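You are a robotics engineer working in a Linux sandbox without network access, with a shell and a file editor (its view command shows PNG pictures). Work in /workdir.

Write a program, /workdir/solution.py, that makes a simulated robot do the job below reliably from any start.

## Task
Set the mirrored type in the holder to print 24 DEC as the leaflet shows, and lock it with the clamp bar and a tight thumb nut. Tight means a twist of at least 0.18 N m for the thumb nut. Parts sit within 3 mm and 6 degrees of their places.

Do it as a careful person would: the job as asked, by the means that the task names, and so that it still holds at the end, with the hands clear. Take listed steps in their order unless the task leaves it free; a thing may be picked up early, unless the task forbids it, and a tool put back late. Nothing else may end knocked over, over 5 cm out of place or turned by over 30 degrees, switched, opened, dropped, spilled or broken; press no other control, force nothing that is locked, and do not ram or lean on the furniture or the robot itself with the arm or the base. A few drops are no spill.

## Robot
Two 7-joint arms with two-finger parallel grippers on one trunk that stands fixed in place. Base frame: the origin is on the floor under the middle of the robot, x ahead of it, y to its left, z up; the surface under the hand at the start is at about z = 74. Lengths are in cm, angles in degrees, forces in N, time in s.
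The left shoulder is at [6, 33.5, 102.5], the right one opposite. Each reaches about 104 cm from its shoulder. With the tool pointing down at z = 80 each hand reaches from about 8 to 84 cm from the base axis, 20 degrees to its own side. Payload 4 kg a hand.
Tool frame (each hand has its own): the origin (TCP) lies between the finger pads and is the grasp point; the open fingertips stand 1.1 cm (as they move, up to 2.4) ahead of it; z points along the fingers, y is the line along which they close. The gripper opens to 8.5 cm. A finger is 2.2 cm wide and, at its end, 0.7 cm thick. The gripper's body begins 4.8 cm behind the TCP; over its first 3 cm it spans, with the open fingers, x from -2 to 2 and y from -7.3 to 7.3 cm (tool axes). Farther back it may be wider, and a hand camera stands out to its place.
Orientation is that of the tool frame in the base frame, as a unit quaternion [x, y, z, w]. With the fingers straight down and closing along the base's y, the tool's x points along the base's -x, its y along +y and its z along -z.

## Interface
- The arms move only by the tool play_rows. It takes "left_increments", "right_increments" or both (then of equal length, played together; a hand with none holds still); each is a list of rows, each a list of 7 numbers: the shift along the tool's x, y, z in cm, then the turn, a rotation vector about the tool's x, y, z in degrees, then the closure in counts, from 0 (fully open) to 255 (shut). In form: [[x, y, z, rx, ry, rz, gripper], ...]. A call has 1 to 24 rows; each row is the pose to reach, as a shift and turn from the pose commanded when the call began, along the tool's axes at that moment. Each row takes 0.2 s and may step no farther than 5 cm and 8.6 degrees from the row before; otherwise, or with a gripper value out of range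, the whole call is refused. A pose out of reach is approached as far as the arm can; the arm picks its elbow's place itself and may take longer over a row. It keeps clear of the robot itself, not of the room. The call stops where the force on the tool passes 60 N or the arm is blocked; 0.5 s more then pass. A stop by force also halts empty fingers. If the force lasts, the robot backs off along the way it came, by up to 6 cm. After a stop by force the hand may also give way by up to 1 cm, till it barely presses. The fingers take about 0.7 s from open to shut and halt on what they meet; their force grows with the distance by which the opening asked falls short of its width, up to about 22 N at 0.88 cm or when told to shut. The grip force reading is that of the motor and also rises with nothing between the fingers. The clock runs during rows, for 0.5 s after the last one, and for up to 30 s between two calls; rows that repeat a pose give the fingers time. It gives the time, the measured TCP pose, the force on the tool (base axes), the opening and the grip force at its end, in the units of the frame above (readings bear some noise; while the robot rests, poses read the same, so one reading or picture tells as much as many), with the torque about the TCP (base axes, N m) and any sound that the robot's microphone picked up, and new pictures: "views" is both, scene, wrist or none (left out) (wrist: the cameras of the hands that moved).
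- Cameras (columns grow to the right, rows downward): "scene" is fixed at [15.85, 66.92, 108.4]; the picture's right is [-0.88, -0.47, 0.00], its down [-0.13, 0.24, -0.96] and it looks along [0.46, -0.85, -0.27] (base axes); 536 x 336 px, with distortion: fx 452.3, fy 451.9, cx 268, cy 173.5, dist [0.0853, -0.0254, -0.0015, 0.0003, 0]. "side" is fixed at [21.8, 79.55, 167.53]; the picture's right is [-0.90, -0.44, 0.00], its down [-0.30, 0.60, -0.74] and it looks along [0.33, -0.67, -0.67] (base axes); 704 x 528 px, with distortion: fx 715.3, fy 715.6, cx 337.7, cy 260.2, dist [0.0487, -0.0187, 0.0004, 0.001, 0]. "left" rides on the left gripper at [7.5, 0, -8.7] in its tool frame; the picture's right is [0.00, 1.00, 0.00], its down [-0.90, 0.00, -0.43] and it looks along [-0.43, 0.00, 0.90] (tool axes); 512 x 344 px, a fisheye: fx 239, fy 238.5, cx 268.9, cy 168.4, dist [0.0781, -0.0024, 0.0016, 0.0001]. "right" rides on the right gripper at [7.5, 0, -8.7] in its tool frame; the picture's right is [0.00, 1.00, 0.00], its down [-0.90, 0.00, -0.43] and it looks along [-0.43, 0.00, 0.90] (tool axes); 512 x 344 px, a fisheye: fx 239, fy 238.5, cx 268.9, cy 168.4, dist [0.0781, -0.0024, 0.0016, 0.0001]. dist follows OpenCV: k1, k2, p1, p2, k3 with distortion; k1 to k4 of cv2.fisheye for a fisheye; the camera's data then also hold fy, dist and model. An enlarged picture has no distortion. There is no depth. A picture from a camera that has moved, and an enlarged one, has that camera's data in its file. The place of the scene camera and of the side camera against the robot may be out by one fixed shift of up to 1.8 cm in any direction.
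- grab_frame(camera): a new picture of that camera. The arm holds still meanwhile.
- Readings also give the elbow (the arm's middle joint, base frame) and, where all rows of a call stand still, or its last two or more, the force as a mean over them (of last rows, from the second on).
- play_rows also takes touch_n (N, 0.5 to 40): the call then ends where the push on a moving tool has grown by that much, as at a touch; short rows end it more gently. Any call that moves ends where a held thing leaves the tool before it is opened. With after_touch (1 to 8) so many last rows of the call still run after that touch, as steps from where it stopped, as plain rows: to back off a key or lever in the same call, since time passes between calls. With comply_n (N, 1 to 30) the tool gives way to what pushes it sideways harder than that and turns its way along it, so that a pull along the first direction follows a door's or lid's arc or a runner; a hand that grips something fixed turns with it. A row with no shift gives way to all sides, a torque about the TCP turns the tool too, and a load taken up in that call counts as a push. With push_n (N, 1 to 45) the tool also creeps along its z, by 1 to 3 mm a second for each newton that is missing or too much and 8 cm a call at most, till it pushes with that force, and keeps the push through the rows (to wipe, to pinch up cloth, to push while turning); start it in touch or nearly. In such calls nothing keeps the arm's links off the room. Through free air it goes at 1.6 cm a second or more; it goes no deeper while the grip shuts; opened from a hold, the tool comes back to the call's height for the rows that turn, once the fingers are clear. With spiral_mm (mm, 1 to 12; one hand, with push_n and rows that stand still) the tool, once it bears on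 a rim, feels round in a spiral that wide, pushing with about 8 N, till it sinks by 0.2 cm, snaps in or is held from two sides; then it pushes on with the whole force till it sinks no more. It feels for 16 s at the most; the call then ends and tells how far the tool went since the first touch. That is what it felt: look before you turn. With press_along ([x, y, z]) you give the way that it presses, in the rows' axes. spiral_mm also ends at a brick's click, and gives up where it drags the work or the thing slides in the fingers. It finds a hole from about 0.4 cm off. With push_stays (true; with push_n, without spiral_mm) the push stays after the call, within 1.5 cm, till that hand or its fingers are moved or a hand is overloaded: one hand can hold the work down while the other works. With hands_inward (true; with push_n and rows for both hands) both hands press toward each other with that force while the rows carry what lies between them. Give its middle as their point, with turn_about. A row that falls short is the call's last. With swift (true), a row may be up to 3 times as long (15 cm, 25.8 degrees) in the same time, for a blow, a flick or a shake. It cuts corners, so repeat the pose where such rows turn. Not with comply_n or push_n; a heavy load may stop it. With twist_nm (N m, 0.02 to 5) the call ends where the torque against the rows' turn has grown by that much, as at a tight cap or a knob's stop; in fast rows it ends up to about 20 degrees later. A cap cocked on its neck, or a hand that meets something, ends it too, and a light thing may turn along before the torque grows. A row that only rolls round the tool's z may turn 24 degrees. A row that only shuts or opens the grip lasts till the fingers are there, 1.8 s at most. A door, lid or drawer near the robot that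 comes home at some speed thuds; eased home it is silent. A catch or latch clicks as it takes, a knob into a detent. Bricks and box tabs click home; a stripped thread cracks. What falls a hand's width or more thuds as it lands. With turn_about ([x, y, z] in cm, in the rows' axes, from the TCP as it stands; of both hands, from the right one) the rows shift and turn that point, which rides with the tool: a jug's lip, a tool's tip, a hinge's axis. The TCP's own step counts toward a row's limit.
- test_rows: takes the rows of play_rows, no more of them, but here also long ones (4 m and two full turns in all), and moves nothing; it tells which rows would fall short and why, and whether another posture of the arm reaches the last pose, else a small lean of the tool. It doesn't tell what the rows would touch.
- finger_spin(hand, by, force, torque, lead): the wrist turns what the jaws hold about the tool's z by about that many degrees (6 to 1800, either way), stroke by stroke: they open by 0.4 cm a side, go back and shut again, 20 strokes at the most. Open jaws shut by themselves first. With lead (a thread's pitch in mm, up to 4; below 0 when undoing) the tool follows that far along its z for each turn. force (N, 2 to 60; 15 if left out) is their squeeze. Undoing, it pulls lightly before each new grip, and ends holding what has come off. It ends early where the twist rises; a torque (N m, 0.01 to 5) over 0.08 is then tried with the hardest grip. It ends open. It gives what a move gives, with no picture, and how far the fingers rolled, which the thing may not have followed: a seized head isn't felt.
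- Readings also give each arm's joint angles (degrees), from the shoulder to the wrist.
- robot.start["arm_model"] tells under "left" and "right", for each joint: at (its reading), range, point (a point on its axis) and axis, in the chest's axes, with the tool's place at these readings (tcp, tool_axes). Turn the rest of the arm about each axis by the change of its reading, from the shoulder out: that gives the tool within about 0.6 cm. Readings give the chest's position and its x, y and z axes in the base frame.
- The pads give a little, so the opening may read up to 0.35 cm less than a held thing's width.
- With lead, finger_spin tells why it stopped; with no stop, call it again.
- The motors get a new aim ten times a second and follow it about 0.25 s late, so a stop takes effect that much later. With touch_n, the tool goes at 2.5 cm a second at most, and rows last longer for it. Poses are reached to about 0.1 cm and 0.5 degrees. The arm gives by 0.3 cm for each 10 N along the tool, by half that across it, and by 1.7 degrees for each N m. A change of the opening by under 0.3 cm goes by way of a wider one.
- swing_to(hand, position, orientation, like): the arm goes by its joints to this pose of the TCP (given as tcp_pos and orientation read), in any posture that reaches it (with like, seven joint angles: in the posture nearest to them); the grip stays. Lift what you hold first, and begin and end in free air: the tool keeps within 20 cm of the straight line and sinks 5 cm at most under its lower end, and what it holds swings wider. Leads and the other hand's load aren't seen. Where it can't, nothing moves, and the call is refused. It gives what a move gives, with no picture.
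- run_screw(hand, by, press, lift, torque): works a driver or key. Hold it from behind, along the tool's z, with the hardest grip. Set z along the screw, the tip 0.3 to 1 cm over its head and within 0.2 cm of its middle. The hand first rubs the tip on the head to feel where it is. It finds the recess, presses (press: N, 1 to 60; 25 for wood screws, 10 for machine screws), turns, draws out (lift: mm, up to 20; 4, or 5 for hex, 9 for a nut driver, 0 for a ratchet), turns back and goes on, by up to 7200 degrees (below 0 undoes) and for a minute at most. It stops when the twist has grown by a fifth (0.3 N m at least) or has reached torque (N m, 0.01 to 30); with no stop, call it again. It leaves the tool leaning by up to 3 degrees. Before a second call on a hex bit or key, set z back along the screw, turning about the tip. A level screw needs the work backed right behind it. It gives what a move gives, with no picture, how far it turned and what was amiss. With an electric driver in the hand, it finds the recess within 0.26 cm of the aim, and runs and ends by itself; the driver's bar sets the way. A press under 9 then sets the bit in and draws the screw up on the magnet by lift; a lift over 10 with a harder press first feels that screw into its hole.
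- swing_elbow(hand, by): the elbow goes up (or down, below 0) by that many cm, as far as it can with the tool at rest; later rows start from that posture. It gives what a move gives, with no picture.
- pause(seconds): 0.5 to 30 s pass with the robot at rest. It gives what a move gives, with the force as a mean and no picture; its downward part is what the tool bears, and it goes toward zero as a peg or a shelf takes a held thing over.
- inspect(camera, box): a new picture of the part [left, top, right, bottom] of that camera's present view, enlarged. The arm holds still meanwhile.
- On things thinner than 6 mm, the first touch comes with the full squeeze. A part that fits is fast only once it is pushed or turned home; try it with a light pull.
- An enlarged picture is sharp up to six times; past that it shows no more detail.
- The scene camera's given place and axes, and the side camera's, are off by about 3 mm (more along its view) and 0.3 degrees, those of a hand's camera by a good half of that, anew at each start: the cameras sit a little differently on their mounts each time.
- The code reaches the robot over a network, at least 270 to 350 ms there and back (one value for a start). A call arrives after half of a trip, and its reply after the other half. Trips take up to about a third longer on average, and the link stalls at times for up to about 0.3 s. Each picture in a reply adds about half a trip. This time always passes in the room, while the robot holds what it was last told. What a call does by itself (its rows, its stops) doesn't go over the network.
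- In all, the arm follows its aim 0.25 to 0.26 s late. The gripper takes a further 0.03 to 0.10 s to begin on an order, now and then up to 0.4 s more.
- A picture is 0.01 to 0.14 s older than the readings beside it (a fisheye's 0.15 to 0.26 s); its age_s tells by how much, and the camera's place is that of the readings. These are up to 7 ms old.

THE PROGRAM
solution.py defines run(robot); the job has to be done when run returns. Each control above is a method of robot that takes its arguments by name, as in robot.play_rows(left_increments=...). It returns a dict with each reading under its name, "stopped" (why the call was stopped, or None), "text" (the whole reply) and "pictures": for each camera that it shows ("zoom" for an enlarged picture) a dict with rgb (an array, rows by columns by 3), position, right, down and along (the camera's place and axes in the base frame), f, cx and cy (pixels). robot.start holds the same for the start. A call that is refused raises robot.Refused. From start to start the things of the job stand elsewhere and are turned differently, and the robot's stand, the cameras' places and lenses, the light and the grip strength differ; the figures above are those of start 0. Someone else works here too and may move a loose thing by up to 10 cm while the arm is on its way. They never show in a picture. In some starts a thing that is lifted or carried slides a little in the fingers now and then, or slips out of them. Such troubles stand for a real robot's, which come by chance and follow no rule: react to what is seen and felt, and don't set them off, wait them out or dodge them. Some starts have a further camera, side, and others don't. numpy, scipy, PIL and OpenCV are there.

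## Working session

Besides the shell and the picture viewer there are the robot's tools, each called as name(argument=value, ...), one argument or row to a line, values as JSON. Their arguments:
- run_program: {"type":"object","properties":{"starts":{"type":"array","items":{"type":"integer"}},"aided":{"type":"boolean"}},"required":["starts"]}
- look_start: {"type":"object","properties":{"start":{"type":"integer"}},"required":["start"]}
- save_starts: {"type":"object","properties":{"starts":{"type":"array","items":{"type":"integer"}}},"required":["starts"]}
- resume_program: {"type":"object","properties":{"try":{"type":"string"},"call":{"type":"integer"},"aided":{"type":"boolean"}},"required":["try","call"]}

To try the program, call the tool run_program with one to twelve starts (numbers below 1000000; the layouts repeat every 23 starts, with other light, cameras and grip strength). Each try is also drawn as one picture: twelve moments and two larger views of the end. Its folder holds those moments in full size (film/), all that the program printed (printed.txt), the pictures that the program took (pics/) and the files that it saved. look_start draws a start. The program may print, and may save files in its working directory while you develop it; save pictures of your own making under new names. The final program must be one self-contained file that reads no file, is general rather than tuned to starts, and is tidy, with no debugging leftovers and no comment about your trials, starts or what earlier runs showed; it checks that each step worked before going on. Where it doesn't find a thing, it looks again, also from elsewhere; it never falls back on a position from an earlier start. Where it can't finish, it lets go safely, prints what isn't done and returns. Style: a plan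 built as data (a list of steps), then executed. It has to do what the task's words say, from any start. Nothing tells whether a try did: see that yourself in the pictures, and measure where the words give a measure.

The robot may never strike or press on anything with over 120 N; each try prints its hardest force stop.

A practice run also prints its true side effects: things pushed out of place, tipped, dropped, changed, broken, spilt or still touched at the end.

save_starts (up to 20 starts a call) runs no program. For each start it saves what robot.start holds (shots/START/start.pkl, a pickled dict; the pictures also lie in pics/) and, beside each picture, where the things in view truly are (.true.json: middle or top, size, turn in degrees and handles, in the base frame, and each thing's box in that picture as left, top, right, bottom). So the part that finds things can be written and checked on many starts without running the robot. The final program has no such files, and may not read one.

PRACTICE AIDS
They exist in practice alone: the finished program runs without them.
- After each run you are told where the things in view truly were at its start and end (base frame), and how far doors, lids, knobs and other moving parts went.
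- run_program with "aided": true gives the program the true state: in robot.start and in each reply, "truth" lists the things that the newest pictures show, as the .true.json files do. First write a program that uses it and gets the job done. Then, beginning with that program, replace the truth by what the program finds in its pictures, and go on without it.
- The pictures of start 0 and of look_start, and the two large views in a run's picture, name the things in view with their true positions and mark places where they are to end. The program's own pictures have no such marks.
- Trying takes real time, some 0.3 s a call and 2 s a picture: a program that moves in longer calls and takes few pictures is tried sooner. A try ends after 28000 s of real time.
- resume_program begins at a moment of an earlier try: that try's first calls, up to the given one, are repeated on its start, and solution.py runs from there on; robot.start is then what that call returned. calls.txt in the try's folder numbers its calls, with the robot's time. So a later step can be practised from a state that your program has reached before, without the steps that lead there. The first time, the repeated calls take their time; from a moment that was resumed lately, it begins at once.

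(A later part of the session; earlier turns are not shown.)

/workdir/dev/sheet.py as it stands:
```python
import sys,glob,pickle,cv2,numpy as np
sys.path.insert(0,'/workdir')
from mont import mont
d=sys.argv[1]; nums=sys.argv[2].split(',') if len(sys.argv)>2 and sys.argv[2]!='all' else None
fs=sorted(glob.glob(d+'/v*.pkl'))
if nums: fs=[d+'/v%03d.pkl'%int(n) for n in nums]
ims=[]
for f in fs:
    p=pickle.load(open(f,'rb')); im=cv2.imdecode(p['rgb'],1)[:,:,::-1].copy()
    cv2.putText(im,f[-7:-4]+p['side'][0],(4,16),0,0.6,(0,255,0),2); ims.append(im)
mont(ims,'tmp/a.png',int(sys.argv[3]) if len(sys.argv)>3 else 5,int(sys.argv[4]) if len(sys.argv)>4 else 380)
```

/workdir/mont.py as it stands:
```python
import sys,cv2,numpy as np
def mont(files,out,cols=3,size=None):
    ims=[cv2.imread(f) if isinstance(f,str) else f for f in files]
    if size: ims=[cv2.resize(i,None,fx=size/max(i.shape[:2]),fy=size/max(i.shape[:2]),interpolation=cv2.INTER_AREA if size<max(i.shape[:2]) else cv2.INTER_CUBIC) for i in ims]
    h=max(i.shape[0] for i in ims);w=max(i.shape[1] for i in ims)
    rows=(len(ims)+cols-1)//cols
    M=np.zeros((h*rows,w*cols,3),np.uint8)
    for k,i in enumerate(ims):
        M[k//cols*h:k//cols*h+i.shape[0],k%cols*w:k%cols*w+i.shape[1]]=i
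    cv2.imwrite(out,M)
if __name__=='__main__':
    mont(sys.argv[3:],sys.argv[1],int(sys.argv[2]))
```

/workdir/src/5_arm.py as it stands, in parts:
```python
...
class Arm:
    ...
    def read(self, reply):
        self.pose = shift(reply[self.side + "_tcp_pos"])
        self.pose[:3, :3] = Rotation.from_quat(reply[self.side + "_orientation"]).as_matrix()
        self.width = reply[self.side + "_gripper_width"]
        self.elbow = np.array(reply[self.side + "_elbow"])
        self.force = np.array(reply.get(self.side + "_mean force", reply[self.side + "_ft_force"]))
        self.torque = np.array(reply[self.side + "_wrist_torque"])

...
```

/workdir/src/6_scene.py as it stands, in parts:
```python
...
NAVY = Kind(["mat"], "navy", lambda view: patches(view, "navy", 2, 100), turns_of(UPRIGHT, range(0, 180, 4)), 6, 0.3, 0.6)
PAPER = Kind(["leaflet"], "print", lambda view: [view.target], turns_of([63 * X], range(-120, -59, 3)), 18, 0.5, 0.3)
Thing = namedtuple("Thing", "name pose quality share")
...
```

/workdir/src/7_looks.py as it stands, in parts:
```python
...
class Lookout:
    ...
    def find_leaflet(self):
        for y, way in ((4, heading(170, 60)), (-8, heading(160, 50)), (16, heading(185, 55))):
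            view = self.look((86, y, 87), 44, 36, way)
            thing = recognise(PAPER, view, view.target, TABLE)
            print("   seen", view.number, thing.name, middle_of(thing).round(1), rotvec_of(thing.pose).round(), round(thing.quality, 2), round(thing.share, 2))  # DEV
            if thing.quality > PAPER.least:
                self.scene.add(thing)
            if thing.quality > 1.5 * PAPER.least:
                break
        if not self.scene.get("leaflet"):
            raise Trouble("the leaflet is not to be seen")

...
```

View /workdir/tmp/a.png

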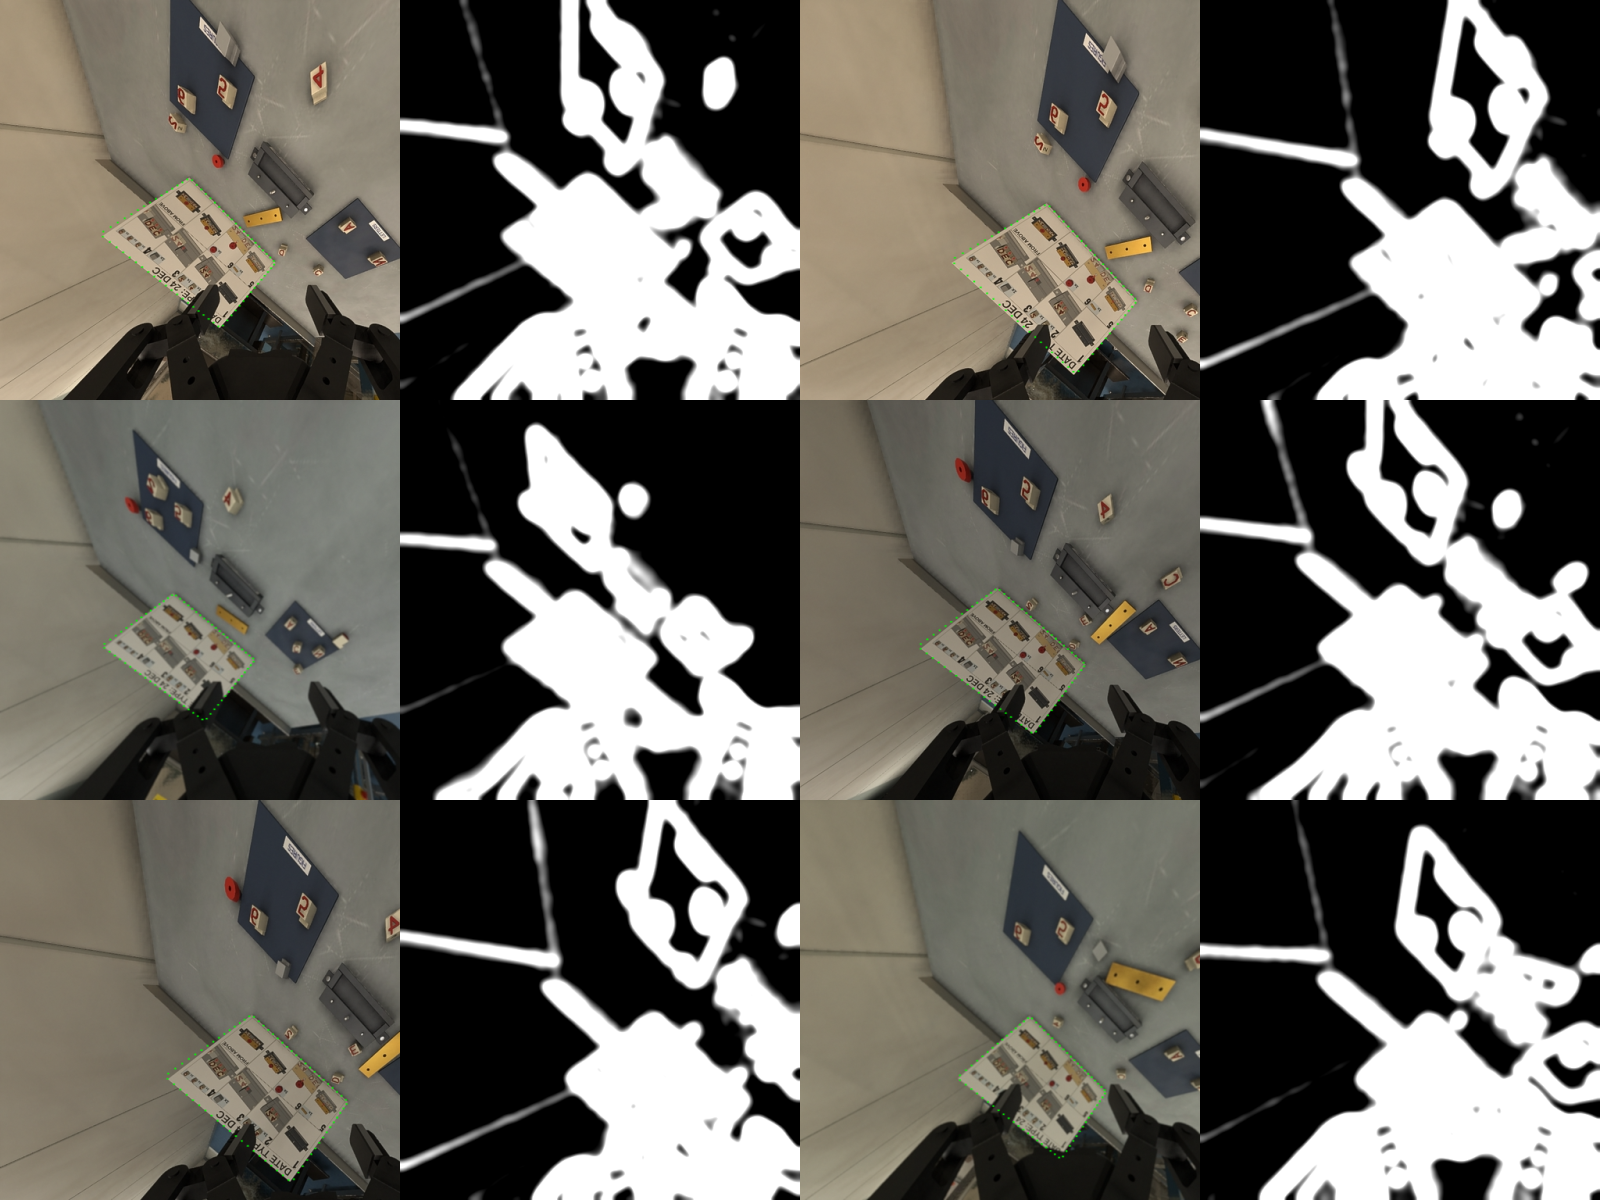

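```bash
cd /workdir; python - <<'EOF'
def sub(path, old, new):
    s=open(path).read()
    assert s.count(old)==1, (path, old, s.count(old))
    open(path,'w').write(s.replace(old,new))
sub('src/6_scene.py','3)), 18, 0.5, 0.3)','3)), 22, 0.5, 0.55)')
sub('src/7_looks.py','thing.quality > 1.5 * PAPER.least','thing.quality > 0.8')
EOF
grep -v -e glyph -e settle runs/018_start9/log.txt | sed -n '/DROP 2/,$p' | cut -c1-170 | head -150; tail -3 runs/018_start9/calls.txt | cut -c1-300
```

```text
DROP 2 [ 9.4 -6.4  6.3]
Trying again: 2 slipped out of the fingers.
   seen 42 unread block [62.  -8.7 75.7] 0.8 1.0
   seen 43 spacer [52.6  1.5 75.2] 0.8 1.0
   seen 45 unread block [62.  -8.7 75.7] 0.8 1.0
   seen 46 unread block [62.  -8.7 75.7] 0.78 1.0
   seen 48 unread block [62.  -8.8 75.7] 0.81 1.0
   seen 49 unread block [62.  -8.7 75.7] 0.79 1.0
   seen 51 unread block [62.  -8.7 75.7] 0.66 1.0
   seen 54 unread block [ 70.6 -63.7  75.1] 0.1 1.0
   seen 55 unread block [ 39.8 -55.5  75.3] 0.1 0.97
   seen 57 unread block [62.  -8.8 75.7] 0.84 1.0
   seen 58 unread block [62.  -8.7 75.7] 0.83 1.0
   seen 62 E [53.9 51.4 75.5] 0.79 1.0
   seen 64 2 [61.9 -8.6 75.7] 0.83 1.0
   measure 2 65 [62.56 -8.37 75.74] moved [ 0.65  0.26 -0.  ] [ -3.   1. 178.] q 0.65 1.0
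   pick 2 left stage tool [2.29 0.   2.35] lean 90 cost 8 open 4.4 yaw 118 [ 70.  73. -25.]
   shut 2.41 arm error [0.02 0.01 0.01] [-0.18  0.01  0.54]
   firm/loose 0.52 0.55
   in hand 68 [ 0.01 -0.    0.01] [-0. -0.  0.] q 0.52 0.92 w 2.41
   feed [ 14.03 -17.24   1.7 ] left [ 0.05 -0.06  0.12] F [-0.2 -0.2 -0.3] None
   feed [ 14.03 -17.24   0.5 ] left [0.68 0.02 0.02] F [ 0.  -0.4  1.8] stopped in row 6 (left hand): 
   feed [ 14.03 -17.24   0.5 ] left [ 0.68 -0.03  0.  ] F [ 0.4 -0.6  1. ] stopped in row 3 (left hand): 
   measure 2 69 [43.4  -0.25 75.2 ] moved [-0.57 -0.24  0.03] [ -0.   0. 180.] q 0.81 1.0
   measure 2 72 [43.44 -0.27 75.08] moved [ 0.04 -0.02 -0.12] [-0.  0.  1.] q 0.83 1.0
   pick 2 right stage tool [-1.65  0.    3.55] lean 58 cost 14 open 4.4 yaw -63 [58. 67. 40.]
   shut 2.4 arm error [ 0.07  0.04 -0.08] [ 0.   -0.11  0.2 ]
   firm/loose 0.85 0.85
   in hand 75 [-0.  0.  0.] [-0.   0.1  0. ] q 0.85 0.87 w 2.4
   feed [ 12.7  -17.92   0.6 ] left [ 0.09  0.   -0.14] F [ 0.2 -0.4 -0.4] None
   feed [ 12.7  -17.92  -0.6 ] left [0.01 0.05 0.59] F [ 0.1 -0.5  1.1] stopped in row 6 (right hand):
   feed [ 12.7  -17.92  -0.6 ] left [-0.02 -0.    0.57] F [ 0.7 -0.1  0.1] stopped in row 3 (right hand):
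   measure 2 76 [43.97  0.02 75.52] moved [-0.02 -0.    0.05] [ 0.  0. -0.] q 0.92 1.0
   pick 2 right final tool [0.   0.   3.69] lean 0 cost 0 open 4.4 yaw 117 [  50.   41. -104.]
   shut 2.42 arm error [ 0.04 -0.01  0.07] [-0.11 -0.2  -0.02]
   firm/loose 0.88 0.87
   in hand 79 [0.03 0.   0.01] [ 0.  0. -0.] q 0.88 0.88 w 2.42
   feed [ 5.26 -3.25  5.  ] left [-0.13  0.01 -0.03] F [-0.3  1.   0.5] None
   firm/loose 0.89 0.89
   in hand 80 [ 0.01  0.   -0.  ] [ 0.  0. -0.] q 0.89 0.88 w 2.42
   feed [ 5.27 -3.25  2.9 ] left [ 0.06  0.01 -0.06] F [-0.5 -0.1 -0.9] None
   feed [ 5.26 -3.25  1.3 ] left [ 0.1 -0.   0.3] F [-0.6  1.3  3.8] None
   feed [ 5.82 -3.26  1.64] left [-0.23  0.03 -0.02] F [-0.3  0.8  1.2] stopped in row 7 (right hand):
   feed [ 5.82 -3.26  1.64] left [-0.23  0.03 -0.02] F [-1.6 -0.5  2.3] stopped in row 3 (right hand):
   seat 2 81 [-0.04 -0.03  0.04] [-0.   0.2  0.1] miss 0.05 q 0.92 0.84
   measure 4 83 [72.9   3.17 75.5 ] moved [-0.01  0.02 -0.01] [-0.  0.  0.] q 0.91 1.0
   pick 4 right final tool [-0.18  0.    3.74] lean 8 cost 4 open 4.4 yaw -161 [ 72.  73. -11.]
   shut 2.4 arm error [ 0.11 -0.06  0.05] [0.07 0.27 0.39]
DROP 4 [ 2.3 -3.7  6.6]
Trying again: 4 slipped out of the fingers.
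   seen 87 unread block [70.5 15.8 75.1] 0.77 1.0
   seen 88 bar [51.6 12.  74.6] 0.89 1.0
   seat 2 89 [-0.02  0.03  0.04] [0.  0.1 0.1] miss 0.05 q 0.85 1.0
   seen 92 unread block [70.6 15.8 75.1] 0.71 1.0
   seen 93 unread block [70.6 15.8 75.1] 0.8 1.0
   seen 95 unread block [70.6 15.8 75.1] 0.81 1.0
   seen 96 unread block [70.6 15.8 75.1] 0.81 1.0
   seen 101 unread block [70.6 15.8 75.1] 0.77 1.0
   seen 105 unread block [ 68.5 -62.5  75.3] 0.09 1.0
   seen 106 unread block [ 40.3 -55.9  75.3] 0.08 1.0
   seen 108 unread block [70.6 15.8 75.1] 0.8 1.0
   seen 110 unread block [70.6 15.7 75.1] 0.81 1.0
   seen 114 unread block [70.6 15.8 75.1] 0.81 1.0
   seen 116 unread block [86.  -5.4 75.6] 0.36 1.0
   seen 118 4 [70.6 15.7 75.1] 0.83 1.0
   seen 120 unread block [ 44.6 -57.5  75.9] 0.08 0.97
   measure 4 122 [70.64 15.69 75.08] moved [ 0.09  0.02 -0.02] [ 1. -2. -0.] q 0.8 1.0
   pick 4 left stage tool [-2.29  0.    2.35] lean 90 cost 8 open 4.4 yaw 119 [ 67.  65. -46.]
   shut 2.39 arm error [ 0.   -0.02 -0.06] [-0.12  0.08 -0.05]
   firm/loose 0.64 0.83
   in hand 125 [ 0.03 -0.   -0.04] [-0.  -1.8 -0. ] q 0.83 0.88 w 2.39
   feed [ 11.06 -17.95   1.7 ] left [-0.07 -0.11 -0.06] F [ 0.1  0.9 -0.3] None
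   feed [ 11.06 -17.95   0.5 ] left [-0.64  0.   -0.04] F [-0.1  0.2  1.1] stopped in row 6 (left hand): 
   feed [ 11.06 -17.95   0.5 ] left [-0.64 -0.01 -0.04] F [ 0.2 -0.2  0.5] stopped in row 3 (left hand): 
   measure 4 126 [43.99  0.09 75.09] moved [-0.01  0.05 -0.06] [-0.  1. -0.] q 0.7 1.0
   pick 4 left stage tool [-1.97  0.    3.52] lean 58 cost 18 open 4.4 yaw 90 [ 64.  85. -30.]
   shut 2.38 arm error [ 0.04 -0.02 -0.05] [-0.11 -0.09  0.02]
   firm/loose 0.62 0.86
   in hand 129 [ 0.05 -0.    0.17] [-0.   3.3 -0. ] q 0.86 0.89 w 2.38
   feed [ 12.71 -17.4    0.6 ] left [ 0.08  0.05 -0.1 ] F [-0.   0.9  0.4] None
   feed [ 12.71 -17.4   -0.6 ] left [0.02 0.04 0.56] F [0.9 0.  1.4] stopped in row 7 (left hand): 
   feed [ 12.71 -17.4   -0.6 ] left [0.   0.04 0.56] F [-0.5 -0.3  0.3] stopped in row 3 (left hand): 
   measure 4 130 [43.94  0.01 75.53] moved [-0.03 -0.02  0.07] [ 0. -0. -0.] q 0.9 1.0
   pick 4 left final tool [-0.25  0.    3.69] lean 0 cost 2 open 4.4 yaw -121 [ 51.  42. 101.]
   shut 2.43 arm error [0.01 0.01 0.01] [-0.12 -0.1   0.3 ]
   firm/loose 0.8 0.8
   in hand 133 [ 0.01 -0.    0.  ] [-0. -0.  0.] q 0.8 0.92 w 2.41
   feed [ 3.07 -3.25  5.  ] left [ 0.07 -0.03 -0.04] F [-0.9 -0.2 -0.3] None
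   firm/loose 0.81 0.81
   in hand 134 [ 0. -0. -0.] [-0. -0.  0.] q 0.81 0.92 w 2.41
   feed [ 3.06 -3.25  2.9 ] left [ 0.03 -0.03 -0.02] F [-0.4 -0.  -0.4] None
   feed [ 3.06 -3.25  1.3 ] left [0.   0.07 0.34] F [-0.6 -0.4  0.5] stopped in row 14 (left hand):
   feed [ 3.06 -3.25  1.3 ] left [-0.02  0.06  0.33] F [-0.5  1.1  4.5] None
   feed [ 3.62 -3.21  1.67] left [-0.21 -0.01 -0.02] F [-2.6  1.   1.4] None
   seat 4 135 [-0.02  0.01  0.04] [-0.   0.  -0.1] miss 0.04 q 0.94 0.55
   measure spacer 137 [52.55  1.51 75.22] moved [-0.03 -0.01  0.03] [-0. -1. -1.] q 0.82 1.0
   pick spacer left final tool [-0.25  0.    3.69] lean 0 cost 2 open 4.4 yaw 169 [58. 53. 22.]
   shut 2.39 arm error [-0.12 -0.08  0.04] [0.03 0.25 0.06]
DROP spacer [ 1.1 -2.5  6.2]
Trying again: spacer slipped out of the fingers.
   seen 141 bar [51.6 12.1 74.6] 0.84 1.0
   seat 2 142 [ 0.02 -0.   -0.04] [0.2 0.1 0.2] miss 0.05 q 0.89 0.53
   seat 4 142 [ 0.01 -0.01 -0.01] [ 0.3  0.1 -0. ] miss 0.02 q 0.85 1.0
   seen 152 unread block [ 62.5 -55.7  75.1] 0.12 0.88
   seen 154 unread block [ 68.9 -63.6  75.4] 0.09 1.0
   seen 155 unread block [ 40.7 -57.2  75.1] 0.07 0.97
Stopping: the box must be [left, top, right, bottom].
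Not done: set the spacer in the holder; set the D in the holder; set the E in the holder; set the C in the holder; lay on the clamp bar; tighten the thumb nut; take the l
cpu 193
417 886.5 s play_rows
418 887.5 s play_rows
419 888.7 s play_rows
```

```bash
cd /workdir; ls runs/018_start9/v*.pkl | tail -2; python dev/sheet.py runs/018_start9 140,142,143,144,145,147,153,160 4 400
```

```text
runs/018_start9/v156.pkl
runs/018_start9/v157.pklTraceback (most recent call last):
  File "/workdir/dev/sheet.py", line 9, in <module>
    p=pickle.load(open(f,'rb')); im=cv2.imdecode(p['rgb'],1)[:,:,::-1].copy()
                  ~~~~^^^^^^^^
FileNotFoundError: [Errno 2] No such file or directory: 'runs/018_start9/v160.pkl'
```

View /workdir/tmp/a.png

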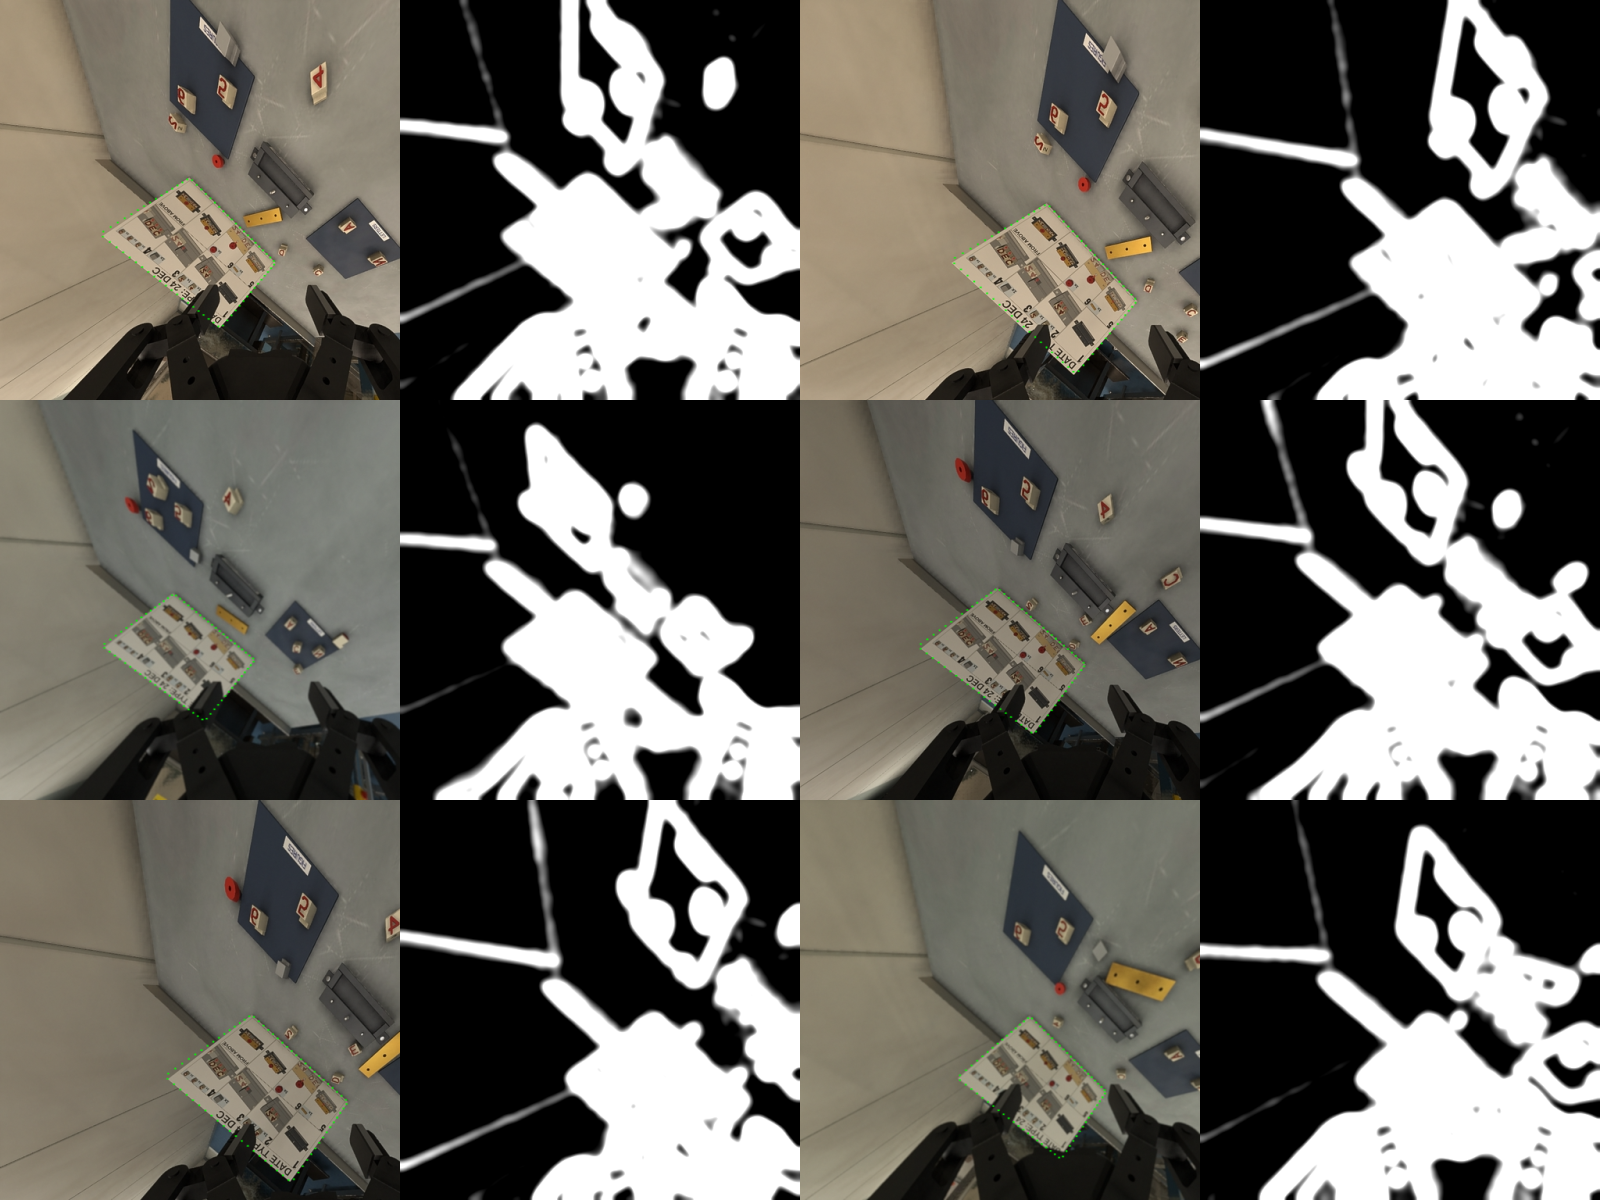

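```bash
cd /workdir; python dev/sheet.py runs/018_start9 140,142,143,144,45,65,153,157 4 400
```

```text
(no output)
```

View /workdir/tmp/a.png

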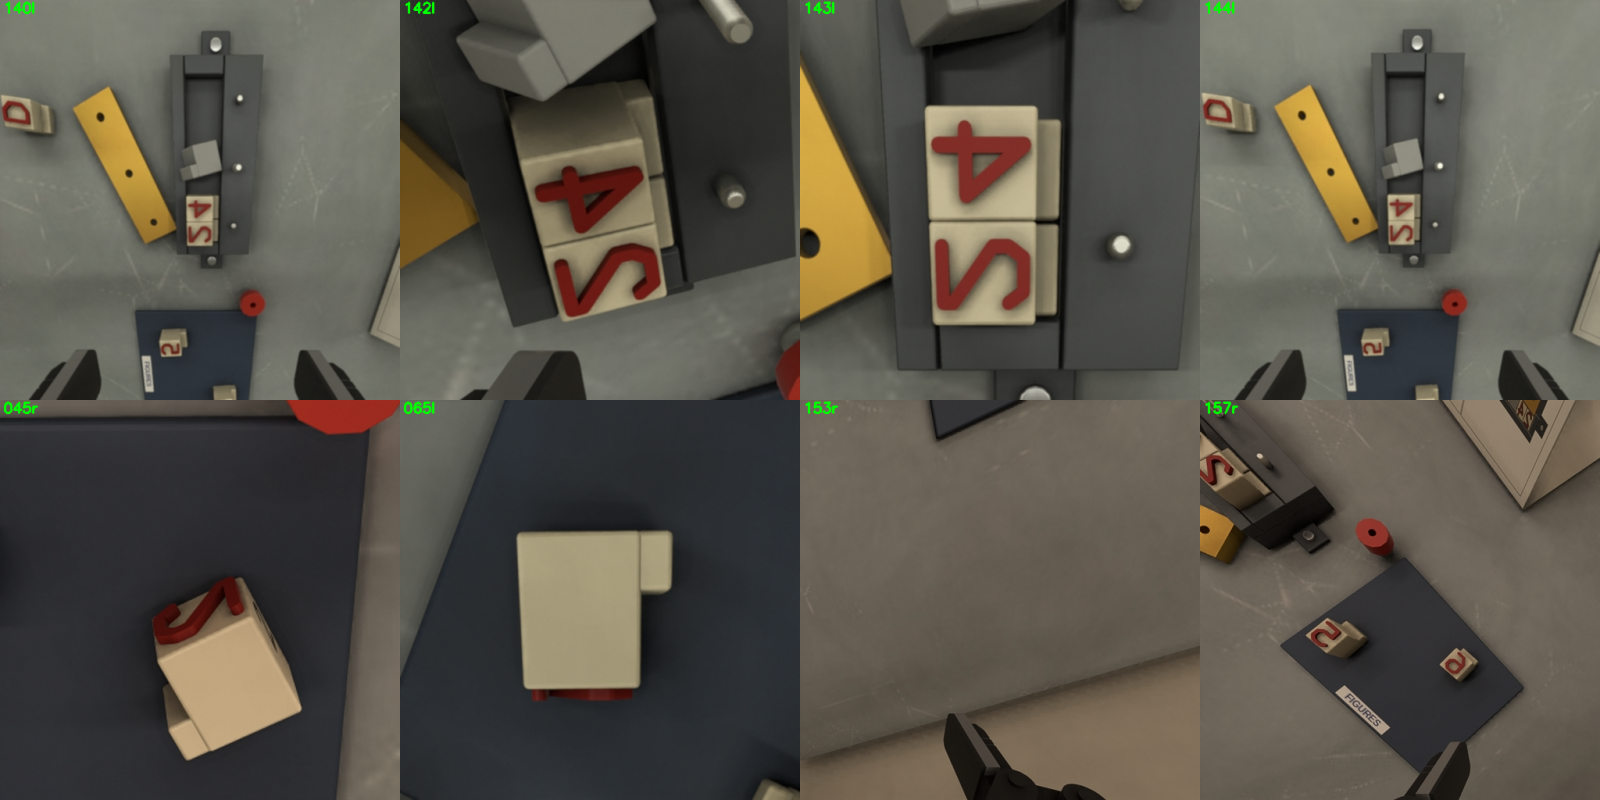

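```bash
cd /workdir; grep -v -e glyph -e settle -e firm -e feed -e "shut" runs/018_start4/log.txt | sed -n '/DROP 2/,$p' | cut -c1-150 | head -230
```

```text
DROP 2 [20.5 -6.9  7. ]
Trying again: 2 slipped out of the fingers.
   seen 44 unread block [ 65.8 -37.   75.7] 0.82 1.0
   seen 46 unread block [ 65.8 -37.   75.7] 0.82 1.0
   seen 47 D [58.7 24.6 75.1] 0.79 1.0
   seen 48 unread block [ 65.8 -37.1  75.7] 0.77 1.0
   seen 50 unread block [ 65.8 -37.1  75.7] 0.81 1.0
   seen 51 unread block [ 65.8 -37.1  75.7] 0.8 1.0
   seen 54 unread block [ 65.8 -37.1  75.7] 0.64 1.0
   seen 57 unread block [ 65.9 -37.1  75.7] 0.81 1.0
   seen 58 mat [68.  17.5 74.1] 0.82 1.0
   seen 62 unread block [ 65.8 -37.1  75.7] 0.82 1.0
   seen 67 unread block [ 65.8 -37.   75.7] 0.84 1.0
   seen 69 mat [83.9 64.8 74.3] 0.42 0.64
   seen 70 mat [72.7 66.8 74.2] 0.43 0.87
   seen 72 unread block [ 65.9 -37.1  75.7] 0.82 1.0
   measure 2 73 [ 65.89 -37.07  75.73] moved [-0.06 -0.06 -0.  ] [0. 0. 0.] q 0.76 1.0
   pick 2 right stage tool [-2.29  0.    2.35] lean 90 cost 8 open 4.4 yaw -156 [62. 59. 28.]
   in hand 76 [-0.03 -0.   -0.01] [-0.  0.  0.] q 0.87 0.87 w 2.39
   measure 2 77 [47.02 -0.09 75.12] moved [ 0.02 -0.04 -0.06] [ 0.  0. -0.] q 0.82 1.0
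   pick 2 right stage tool [-1.65  0.    3.55] lean 58 cost 14 open 4.4 yaw -96 [68. 91. 30.]
   in hand 80 [-0.03 -0.    0.16] [-0.  2. -0.] q 0.85 0.88 w 2.39
   measure 2 81 [47.09  0.01 75.5 ] moved [0.04 0.   0.02] [-0. -0.  0.] q 0.91 1.0
   pick 2 right final tool [0.   0.   3.69] lean 0 cost 0 open 4.4 yaw -65 [54. 45. 76.]
Trying again: the right arm stopped on its way: stopped in row 19 (right hand): the held thing left the tool; the commanded pose is now the measured o
   seen 85 2 [56.9 -5.6 75.5] 0.83 1.0
   measure 2 86 [56.87 -5.6  75.52] moved [-0.03 -0.01  0.01] [ 0.  0. -0.] q 0.89 1.0
   pick 2 right final tool [0.   0.   3.69] lean 0 cost 0 open 4.4 yaw -162 [ 59.  53. -10.]
   in hand 89 [-0.01 -0.   -0.01] [-0.  0.  0.] q 0.87 0.88 w 2.41
   in hand 90 [ 0. -0. -0.] [-0.  0.  0.] q 0.85 0.89 w 2.41
   seat 2 91 [-0.05 -0.03 -0.05] [0.1 0.  0.1] miss 0.06 q 0.93 0.85
   measure 4 93 [ 55.6  -15.24  75.53] moved [0.01 0.02 0.03] [-0. -1.  0.] q 0.9 1.0
   pick 4 right final tool [-0.25  0.    3.69] lean 0 cost 2 open 4.4 yaw 68 [  54.   45. -132.]
DROP 4 [  5.7 -12.1   6.3]
Trying again: 4 slipped out of the fingers.
   seen 97 unread block [ 62.  -15.   75.1] 0.85 1.0
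   seat 2 98 [ 0.01  0.01 -0.04] [0.2 0.4 0.2] miss 0.06 q 0.85 1.0
   seen 101 unread block [ 62.  -15.   75.1] 0.85 1.0
   seen 102 unread block [ 61.9 -15.1  75.1] 0.82 1.0
   seen 104 unread block [ 61.9 -15.   75.1] 0.81 1.0
   seen 105 unread block [ 61.9 -15.   75.1] 0.81 1.0
   seen 107 unread block [ 61.9 -15.1  75.1] 0.79 1.0
   seen 111 unread block [ 62.  -15.   75.1] 0.82 1.0
   seen 116 unread block [ 61.9 -15.   75.1] 0.82 1.0
   seen 121 unread block [ 61.9 -15.   75.1] 0.83 1.0
   seen 123 mat [82.4 66.4 74.3] 0.44 0.43
   seen 124 mat [69.3 64.9 74.3] 0.42 0.92
   seen 126 unread block [ 61.9 -15.1  75.1] 0.82 1.0
   measure 4 127 [ 62.01 -15.    75.04] moved [-0.01  0.03 -0.06] [ 0.  2. -0.] q 0.85 1.0
   pick 4 right stage tool [2.29 0.   2.35] lean 90 cost 8 open 4.4 yaw -168 [59. 50. -6.]
Trying again: 4 slipped out of the fingers.
   seen 131 4 [49.1  0.6 75.5] 0.84 1.0
   seat 2 132 [ 0.   -0.02 -0.03] [-0.   0.4  0.2] miss 0.04 q 0.85 1.0
   measure 4 134 [49.07  0.58 75.44] moved [-0.01 -0.05 -0.05] [-0. -0.  0.] q 0.0 1.0
   seen 138 4 [57.5 -1.5 75.5] 0.77 1.0
   measure 4 139 [57.45 -1.48 75.45] moved [-0.01 -0.02 -0.05] [ 0.  1. -0.] q 0.88 1.0
   pick 4 right final tool [-0.25  0.    3.69] lean 0 cost 2 open 4.4 yaw -30 [ 61.  55. 119.]
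   in hand 142 [-0.01 -0.   -0.01] [ 0.   0.1 -0. ] q 0.88 0.9 w 2.43
   in hand 143 [-0. -0. -0.] [ 0.   0.2 -0. ] q 0.89 0.9 w 2.43
   seat 4 144 [-0.    0.08  0.01] [0.3 0.4 0.3] miss 0.09 q 0.87 1.0
   measure spacer 146 [ 71.48 -22.01  75.48] moved [ 0.03 -0.04  0.03] [-0. -1.  1.] q 0.89 1.0
   pick spacer right final tool [-0.09  0.    3.81] lean 16 cost 6 open 4.4 yaw -88 [67. 68. 77.]
DROP spacer [ 6.1 -1.5  6.5]
Trying again: spacer slipped out of the fingers.
   seen 150 spacer [ 77.5 -10.5  75.1] 0.73 1.0
   seat 2 151 [ 0.02 -0.02  0.01] [0.1 0.  0.2] miss 0.02 q 0.89 0.55
   seat 4 151 [-0.    0.07  0.03] [0.2 0.2 0.2] miss 0.08 q 0.87 1.0
   measure spacer 153 [ 76.84 -10.44  75.11] moved [-0.63  0.08  0.01] [  -4.    1. -180.] q 0.81 1.0
   pick spacer right stage tool [2.45 0.19 3.04] lean 75 cost 52 open 3.5999999999999996 yaw 92 [ 71.  72. -95.]
   in hand 156 [-0.  0.  0.] [-0. -0.  0.] q 0.73 0.86 w 2.44
   measure spacer 157 [46.97  0.09 75.08] moved [-0.05  0.01 -0.05] [-1. -1.  0.] q 0.82 1.0
   pick spacer right stage tool [1.97 0.   3.52] lean 58 cost 18 open 4.4 yaw 90 [ 44.  34. -47.]
   in hand 160 [-0.02 -0.   -0.02] [ 0.  0. -0.] q 0.68 0.9 w 2.42
   measure spacer 161 [46.99  0.08 75.13] moved [-0.    0.06 -0.04] [-0.  1.  1.] q 0.75 1.0
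   pick spacer right final tool [-0.25  0.    3.69] lean 0 cost 2 open 4.4 yaw 122 [ 54.  45. -98.]
DROP spacer [ -4.7 -18.7   6.4]
Trying again: spacer slipped out of the fingers.
   seen 165 spacer [ 60.1 -12.9  75.1] 0.73 1.0
   seat 2 166 [ 0.03 -0.   -0.03] [0.2 0.  0.1] miss 0.04 q 0.89 0.55
   seat 4 166 [-0.01  0.1   0.  ] [0.3 0.4 0.1] miss 0.1 q 0.87 1.0
   measure spacer 168 [ 60.08 -12.95  75.1 ] moved [-0.03 -0.09  0.01] [-1.  1. -2.] q 0.8 1.0
   pick spacer right stage tool [-1.97  0.    3.52] lean 58 cost 18 open 4.4 yaw -98 [70. 92. 43.]
   in hand 171 [-0.11 -0.   -0.03] [-0.  -1.1  0. ] q 0.75 0.89 w 2.39
   measure spacer 172 [46.96  0.07 75.08] moved [-0.01 -0.02 -0.15] [1. 2. 0.] q 0.85 1.0
   pick spacer right final tool [-0.25  0.    3.69] lean 0 cost 2 open 4.4 yaw -68 [54. 46. 71.]
   in hand 175 [ 0.    0.   -0.13] [-0.  1.  0.] q 0.64 0.91 w 2.39
   in hand 176 [ 0. -0. -0.] [-0.   0.1  0. ] q 0.62 0.91 w 2.39
   seat spacer 177 [-0.07 -0.01  0.  ] [0.  0.2 0.3] miss 0.08 q 0.95 0.5
   measure D 179 [58.77 24.58 75.15] moved [0.03 0.02 0.03] [ 1.  1. -1.] q 0.86 1.0
   pick D right stage tool [1.65 0.   3.55] lean 58 cost 14 open 4.4 yaw 2 [ 67.  48. 102.]
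   in hand 182 [ 0.01 -0.    0.13] [-0.   2.4  0. ] q 0.86 0.88 w 2.4
   measure D 183 [47.12 -0.08 75.5 ] moved [ 0.04 -0.    0.08] [ 1. -0.  0.] q 0.9 1.0
   pick D right final tool [-0.25  0.    3.69] lean 0 cost 2 open 4.4 yaw -58 [53. 44. 83.]
DROP D [ -4.5 -10.4   6.6]
Trying again: D slipped out of the fingers.
   seen 187 unread block [54.  -5.6 75.1] 0.82 1.0
   seat 2 188 [ 0.02 -0.01 -0.03] [0.1 0.  0.2] miss 0.03 q 0.89 0.55
   seat 4 188 [0.02 0.09 0.  ] [0.3 0.1 0.1] miss 0.1 q 0.84 0.64
   seat spacer 188 [ 0.01 -0.   -0.02] [ 0.1 -0.2  0.2] miss 0.03 q 0.9 1.0
   seen 191 unread block [54.  -5.6 75.1] 0.83 1.0
   seen 192 unread block [53.9 -5.6 75.1] 0.87 1.0
   seen 194 unread block [53.9 -5.6 75.1] 0.88 1.0
   seen 195 unread block [53.9 -5.6 75.1] 0.88 1.0
   seen 196 unread block [53.9 -5.6 75.1] 0.89 1.0
   seen 198 unread block [53.9 -5.6 75.1] 0.89 1.0
   seen 202 unread block [53.9 -5.7 75.1] 0.79 1.0
   seen 203 unread block [53.9 -5.7 75.1] 0.87 1.0
   seen 208 unread block [53.9 -5.6 75.1] 0.85 1.0
   seen 209 unread block [53.9 -5.6 75.1] 0.85 1.0
   seen 214 unread block [53.9 -5.6 75.1] 0.85 1.0
   seen 219 unread block [53.8 -5.6 75.1] 0.89 1.0
   measure D 220 [53.98 -5.56 75.23] moved [ 0.1  -0.02  0.11] [-0. -0. -0.] q 0.8 1.0
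   pick D left final tool [-1.27  0.    3.9 ] lean 32 cost 14 open 4.4 yaw 57 [  66.   84. -131.]
   in hand 223 [-0.02 -0.   -0.  ] [-0.  -0.1 -0. ] q 0.86 0.92 w 2.4
   in hand 224 [-0.01 -0.    0.  ] [-0.  -0.1  0. ] q 0.87 0.92 w 2.4
   seat D 225 [ 0.03  0.1  -0.04] [ 0.2 -0.   0.1] miss 0.1 q 0.82 1.0
   measure E 227 [75.12 25.15 76.05] moved [-0.08  0.11  0.23] [-1. -1. -1.] q 0.88 1.0
   pick E left final tool [-0.6   0.    3.88] lean 8 cost 8 open 4.4 yaw 164 [ 65.  56. -11.]
DROP E [-15.6   0.1   7. ]
Trying again: E slipped out of the fingers.
   seen 231 E [61.9  1.8 75.5] 0.81 1.0
   seat 2 232 [-0.05  0.03 -0.02] [0.  0.2 0.2] miss 0.06 q 0.71 1.0
   seat 4 232 [-0.05  0.1  -0.01] [-0.1  0.1  0.1] miss 0.11 q 0.79 1.0
   seat spacer 232 [-0.04  0.04 -0.  ] [-0.1  0.1  0.1] miss 0.05 q 0.63 0.49
   seat D 232 [-0.08  0.11 -0.04] [0.  0.2 0.1] miss 0.11 q 0.76 0.61
   measure E 234 [61.84  1.75 75.47] moved [-0.03 -0.07 -0.03] [ 1.  1. -0.] q 0.91 1.0
   pick E right final tool [-0.25  0.    3.69] lean 0 cost 2 open 4.4 yaw -136 [66. 65. 12.]
   in hand 237 [-0.03 -0.   -0.02] [ 0.   0.1 -0. ] q 0.89 0.87 w 2.42
   in hand 238 [-0.01 -0.   -0.01] [-0.   0.1 -0. ] q 0.91 0.87 w 2.42
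   seat E 239 [ 0.02 -0.04 -0.02] [0.1 0.5 0. ] miss 0.04 q 0.91 1.0
   measure C 241 [69.15 18.44 76.12] moved [ 0.01 -0.01  0.  ] [-0. -0. -1.] q 0.88 1.0
   pick C left final tool [-0.25  0.    3.69] lean 0 cost 2 open 4.4 yaw 129 [ 65.  63. -38.]
DROP C [-13.3  -1.5   6.8]
Trying again: C slipped out of the fingers.
   seen 245 unread block [71.9  4.6 75.3] 0.94 1.0
   seat 2 246 [-0.07  0.07 -0.01] [0.5 0.3 0.1] miss 0.07 q 0.76 1.0
   seat 4 246 [-0.06  0.11 -0.  ] [ 0.2 -0.   0.1] miss 0.11 q 0.8 1.0
   seat spacer 246 [-0.03  0.02  0.01] [0.3 0.1 0.2] miss 0.04 q 0.64 0.49
   seat D 246 [-0.07  0.12  0.02] [ 0.3 -0.   0. ] miss 0.12 q 0.66 0.65
   seat E 246 [-0.08  0.04 -0.  ] [0.5 0.  0.1] miss 0.09 q 0.8 0.49
   seen 249 unread block [71.9  4.6 75.3] 0.72 1.0
   seen 251 unread block [71.9  4.6 75.3] 0.73 1.0
   seen 252 unread block [71.9  4.6 75.3] 0.66 1.0
   seen 254 unread block [71.8  4.6 75.3] 0.8 1.0
   seen 256 mat [50.9 64.9 74.3] 0.85 0.19
   seen 258 unread block [71.9  4.6 75.3] 0.68 1.0
   seen 263 unread block [71.9  4.6 75.3] 0.79 1.0
   seen 268 unread block [71.9  4.5 75.3] 0.88 1.0
   seen 270 mat [83.6 66.9 74.3] 0.47 0.45
   seen 271 mat [67.  66.3 74.3] 0.48 0.71
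   seen 273 unread block [71.9  4.6 75.3] 0.73 1.0
   measure C 274 [71.97  4.64 75.22] moved [ 0.02 -0.04 -0.04] [-0. -2. -2.] q 0.9 1.0
   pick C left stage tool [ 0.   -1.95  0.18] lean 122 cost 0 open 4.2 yaw -119 [72. 83. 93.]
   in hand 277 [-0.09 -0.    0.5 ] [ 0.   0.6 -0. ] q 0.82 0.92 w 2.21
   seen 280 unread block [47.1 -0.  75.3] 0.92 1.0
   measure C 278 [47.09  0.08 75.22] moved [ 0.    0.06 -0.12] [-1. -0.  0.] q 0.89 1.0
   pick C left stage tool [ 0.   -2.3   2.54] lean 58 cost 8 open 4.2 yaw -92 [43. 50. 21.]
   in hand 282 [-0.03 -0.   -0.01] [-0.  0. -0.] q 0.86 0.97 w 2.21
   measure C 283 [46.91  0.02 75.41] moved [-0.05  0.   -0.1 ] [ 0. -0.  0.] q 0.87 1.0
   pick C left final tool [-0.25  0.    3.69] lean 0 cost 2 open 4.4 yaw 148 [53. 44.  9.]
   in hand 286 [ 0.03 -0.    0.15] [-0.  -1.6 -0. ] q 0.85 0.9 w 2.41
   in hand 287 [-0.  0.  0.] [-0.  0.  0.] q 0.88 0.91 w 2.41
   in hand 288 [0. 0. 0.] [-0.  0.  0.] q 0.88 0.76 w 2.41
   seat C 289 [-0.11  0.03 -0.05] [0.1 0.1 0. ] miss 0.11 q 0.91 0.64
   seat 2 291 [-0.02  0.04 -0.01] [ 0.5 -0.1  0. ] miss 0.04 q 0.76 1.0
   seat 4 291 [-0.05  0.1  -0.  ] [0.2 0.  0.1] miss 0.1 q 0.75 1.0
   seat spacer 291 [ 0.01  0.03 -0.  ] [0.4 0.  0.1] miss 0.04 q 0.68 0.98
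   seat D 291 [-0.05  0.11  0.  ] [ 0.3 -0.1  0. ] miss 0.11 q 0.68 0.64
   seat E 291 [-0.07  0.03 -0.  ] [0.3 0.1 0.1] miss 0.07 q 0.74 0.5
   seat C 291 [-0.08  0.08 -0.01] [ 0.3 -0.   0. ] miss 0.08 q 0.73 0.52
   measure bar 293 [80.53 -4.6  74.7 ] moved [0.04 0.03 0.19] [ 2. -2.  0.] q 0.93 1.0
   pick bar left stage tool [1.08 0.   2.63] lean 58 cost 2 open 4.9799999999999995 yaw 101 [ 72.  66. -94.]
   in hand 296 [-0.01  0.    0.  ] [-0. -0.  0.] q 0.82 0.62 w 3.8
   measure bar 297 [46.89  0.01 74.55] moved [-0.03 -0.04 -0.22] [ 0. -0. -0.] q 0.88 1.0
   pick bar right final tool [1.2  0.   2.57] lean 0 cost 2 open 5.779999999999999 yaw -141 [54. 44.  0.]
DROP bar [ 2.9 -0.1  7. ]
Trying again: bar slipped out of the fingers.
   seen 301 bar [ 75.5 -10.5  75.9] 0.7 1.0
   seat 2 302 [-0.04 -0.04  0.01] [-0.2  0.   0.1] miss 0.04 q 0.78 0.84
   seat 4 302 [-0.05  0.09  0.02] [0.4 0.  0.1] miss 0.09 q 0.83 0.55
   seat spacer 302 [-0.02  0.02  0.03] [0.2 0.1 0. ] miss 0.04 q 0.67 0.49
   seat D 302 [-0.04  0.09  0.02] [0.4 0.1 0.1] miss 0.09 q 0.74 0.61
   seat E 302 [-0.08  0.02  0.03] [ 0.3 -0.  -0. ] miss 0.08 q 0.8 1.0
   seat C 302 [-0.1   0.08  0.  ] [ 0.4 -0.1 -0. ] miss 0.1 q 0.79 0.63
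   seat 2 304 [-0.07 -0.04  0.  ] [-0.1  0.1 -0.1] miss 0.07 q 0.78 0.87
   seat 4 304 [-0.1   0.09 -0.01] [ 0.4 -0.   0.1] miss 0.1 q 0.84 0.55
   seat spacer 304 [-0.04 -0.01  0.02] [ 0.1 -0.   0.1] miss 0.05 q 0.73 0.49
   seat D 304 [-0.07  0.09  0.02] [0.5 0.1 0.1] miss 0.09 q 0.77 0.61
   seat E 304 [-0.11 -0.    0.01] [ 0.1  0.  -0. ] miss 0.11 q 0.8 0.44
   seat C 304 [-0.14  0.07 -0.01] [ 0.3 -0.  -0.1] miss 0.14 q 0.78 0.64
   seen 307 bar [ 77.5 -10.7  74.6] 0.61 1.0
   measure bar 306 [ 75.5  -10.6   74.97] moved [-0.01 -0.11 -0.92] [ 0. -1. -7.] q 0.41 0.92
   seen 310 bar [ 77.  -11.   74.6] 0.64 1.0
   measure bar 311 [ 76.74 -10.96  76.17] moved [-0.26  0.    1.61] [13. 10. -2.] q 0.85 1.0
   pick bar right stage tool [0.06 0.   2.9 ] lean 32 cost 2 open 5.779999999999999 yaw -136 [69. 62. 45.]
   in hand 314 [-0.03 -0.01 -0.  ] [ 0.1 -0.1 -0.1] q 0.95 0.61 w 3.8
   measure bar 315 [47.08  0.05 74.61] moved [0.03 0.06 0.1 ] [0. 1. 0.] q 0.93 1.0
   pick bar right final tool [1.2  0.   2.57] lean 0 cost 2 open 5.779999999999999 yaw -100 [52. 41. 43.]
DROP bar [ -3.2 -10.1   6.4]
Trying again: bar slipped out of the fingers.
   seen 319 bar [62.3 -4.5 74.6] 0.86 1.0
   seat 2 320 [-0.01  0.03  0.02] [0.4 0.  0.2] miss 0.03 q 0.83 0.55
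   seat 4 320 [-0.04  0.11  0.  ] [ 0.3 -0.1  0.1] miss 0.11 q 0.67 0.64
   seat spacer 320 [0.03 0.03 0.  ] [0.2 0.  0.1] miss 0.03 q 0.92 1.0
   seat D 320 [-0.01  0.11  0.01] [0.4 0.  0.1] miss 0.11 q 0.92 1.0
   seat E 320 [-0.03  0.03  0.01] [ 0.3 -0.   0.1] miss 0.03 q 0.9 1.0
   seat C 320 [-0.06  0.1  -0.  ] [ 0.6  0.1 -0. ] miss 0.1 q 0.92 1.0
   seat 2 322 [-0.01  0.01  0.02] [ 0.3 -0.   0.1] miss 0.02 q 0.82 0.55
   seat 4 322 [-0.03  0.09 -0.  ] [0.2 0.  0.1] miss 0.09 q 0.67 0.64
   seat spacer 322 [ 0.01  0.01 -0.01] [0.1 0.1 0.1] miss 0.02 q 0.91 1.0
   seat D 322 [-0.01  0.09  0.01] [0.2 0.  0.1] miss 0.09 q 0.91 1.0
   seat E 322 [-0.01  0.01  0.  ] [ 0.1 -0.1 -0.1] miss 0.01 q 0.88 1.0
   seat C 322 [-0.06  0.07  0.02] [ 0.3 -0.  -0. ] miss 0.07 q 0.91 0.96
Trying again: no hand can take bar.
   seen 325 bar [62.3 -4.5 74.6] 0.93 1.0
   seat 2 326 [-0.01  0.02 -0.01] [0.4 0.  0.2] miss 0.02 q 0.83 0.55
   seat 4 326 [-0.02  0.11  0.02] [0.5 0.1 0.2] miss 0.11 q 0.81 0.64
   seat spacer 326 [-0.04  0.02  0.  ] [ 0.3 -0.   0. ] miss 0.05 q 0.88 1.0
   seat D 326 [-0.02  0.11 -0.01] [0.5 0.  0.1] miss 0.11 q 0.91 1.0
   seat E 326 [-0.03  0.03 -0.  ] [ 0.4 -0.   0.1] miss 0.04 q 0.89 1.0
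   seat C 326 [-0.06  0.08 -0.01] [ 0.4  0.  -0.2] miss 0.08 q 0.92 1.0
   seat 2 328 [-0.01 -0.   -0.  ] [0.4 0.  0.2] miss 0.02 q 0.82 0.55
   seat 4 328 [-0.04  0.08  0.01] [ 0.3 -0.   0.2] miss 0.09 q 0.75 0.64
   seat spacer 328 [0.03 0.02 0.  ] [0.3 0.  0.1] miss 0.03 q 0.87 1.0
   seat D 328 [-0.03  0.1  -0.01] [0.5 0.1 0. ] miss 0.1 q 0.9 1.0
   seat E 328 [-0.03  0.02  0.  ] [0.5 0.1 0. ] miss 0.04 q 0.9 1.0
   seat C 328 [-0.08  0.07 -0.02] [ 0.5  0.1 -0.1] miss 0.08 q 0.93 0.96
   measure bar 330 [62.24 -4.51 74.54] moved [-0.04 -0.03 -0.1 ] [-1. -0. -0.] q 0.88 1.0
   pick bar right stage tool [-1.2   0.34  2.99] lean 8 cost 78 open 4.9799999999999995 yaw -97 [59. 44. 50.]
Trying again: the fingers did not close on bar.
```

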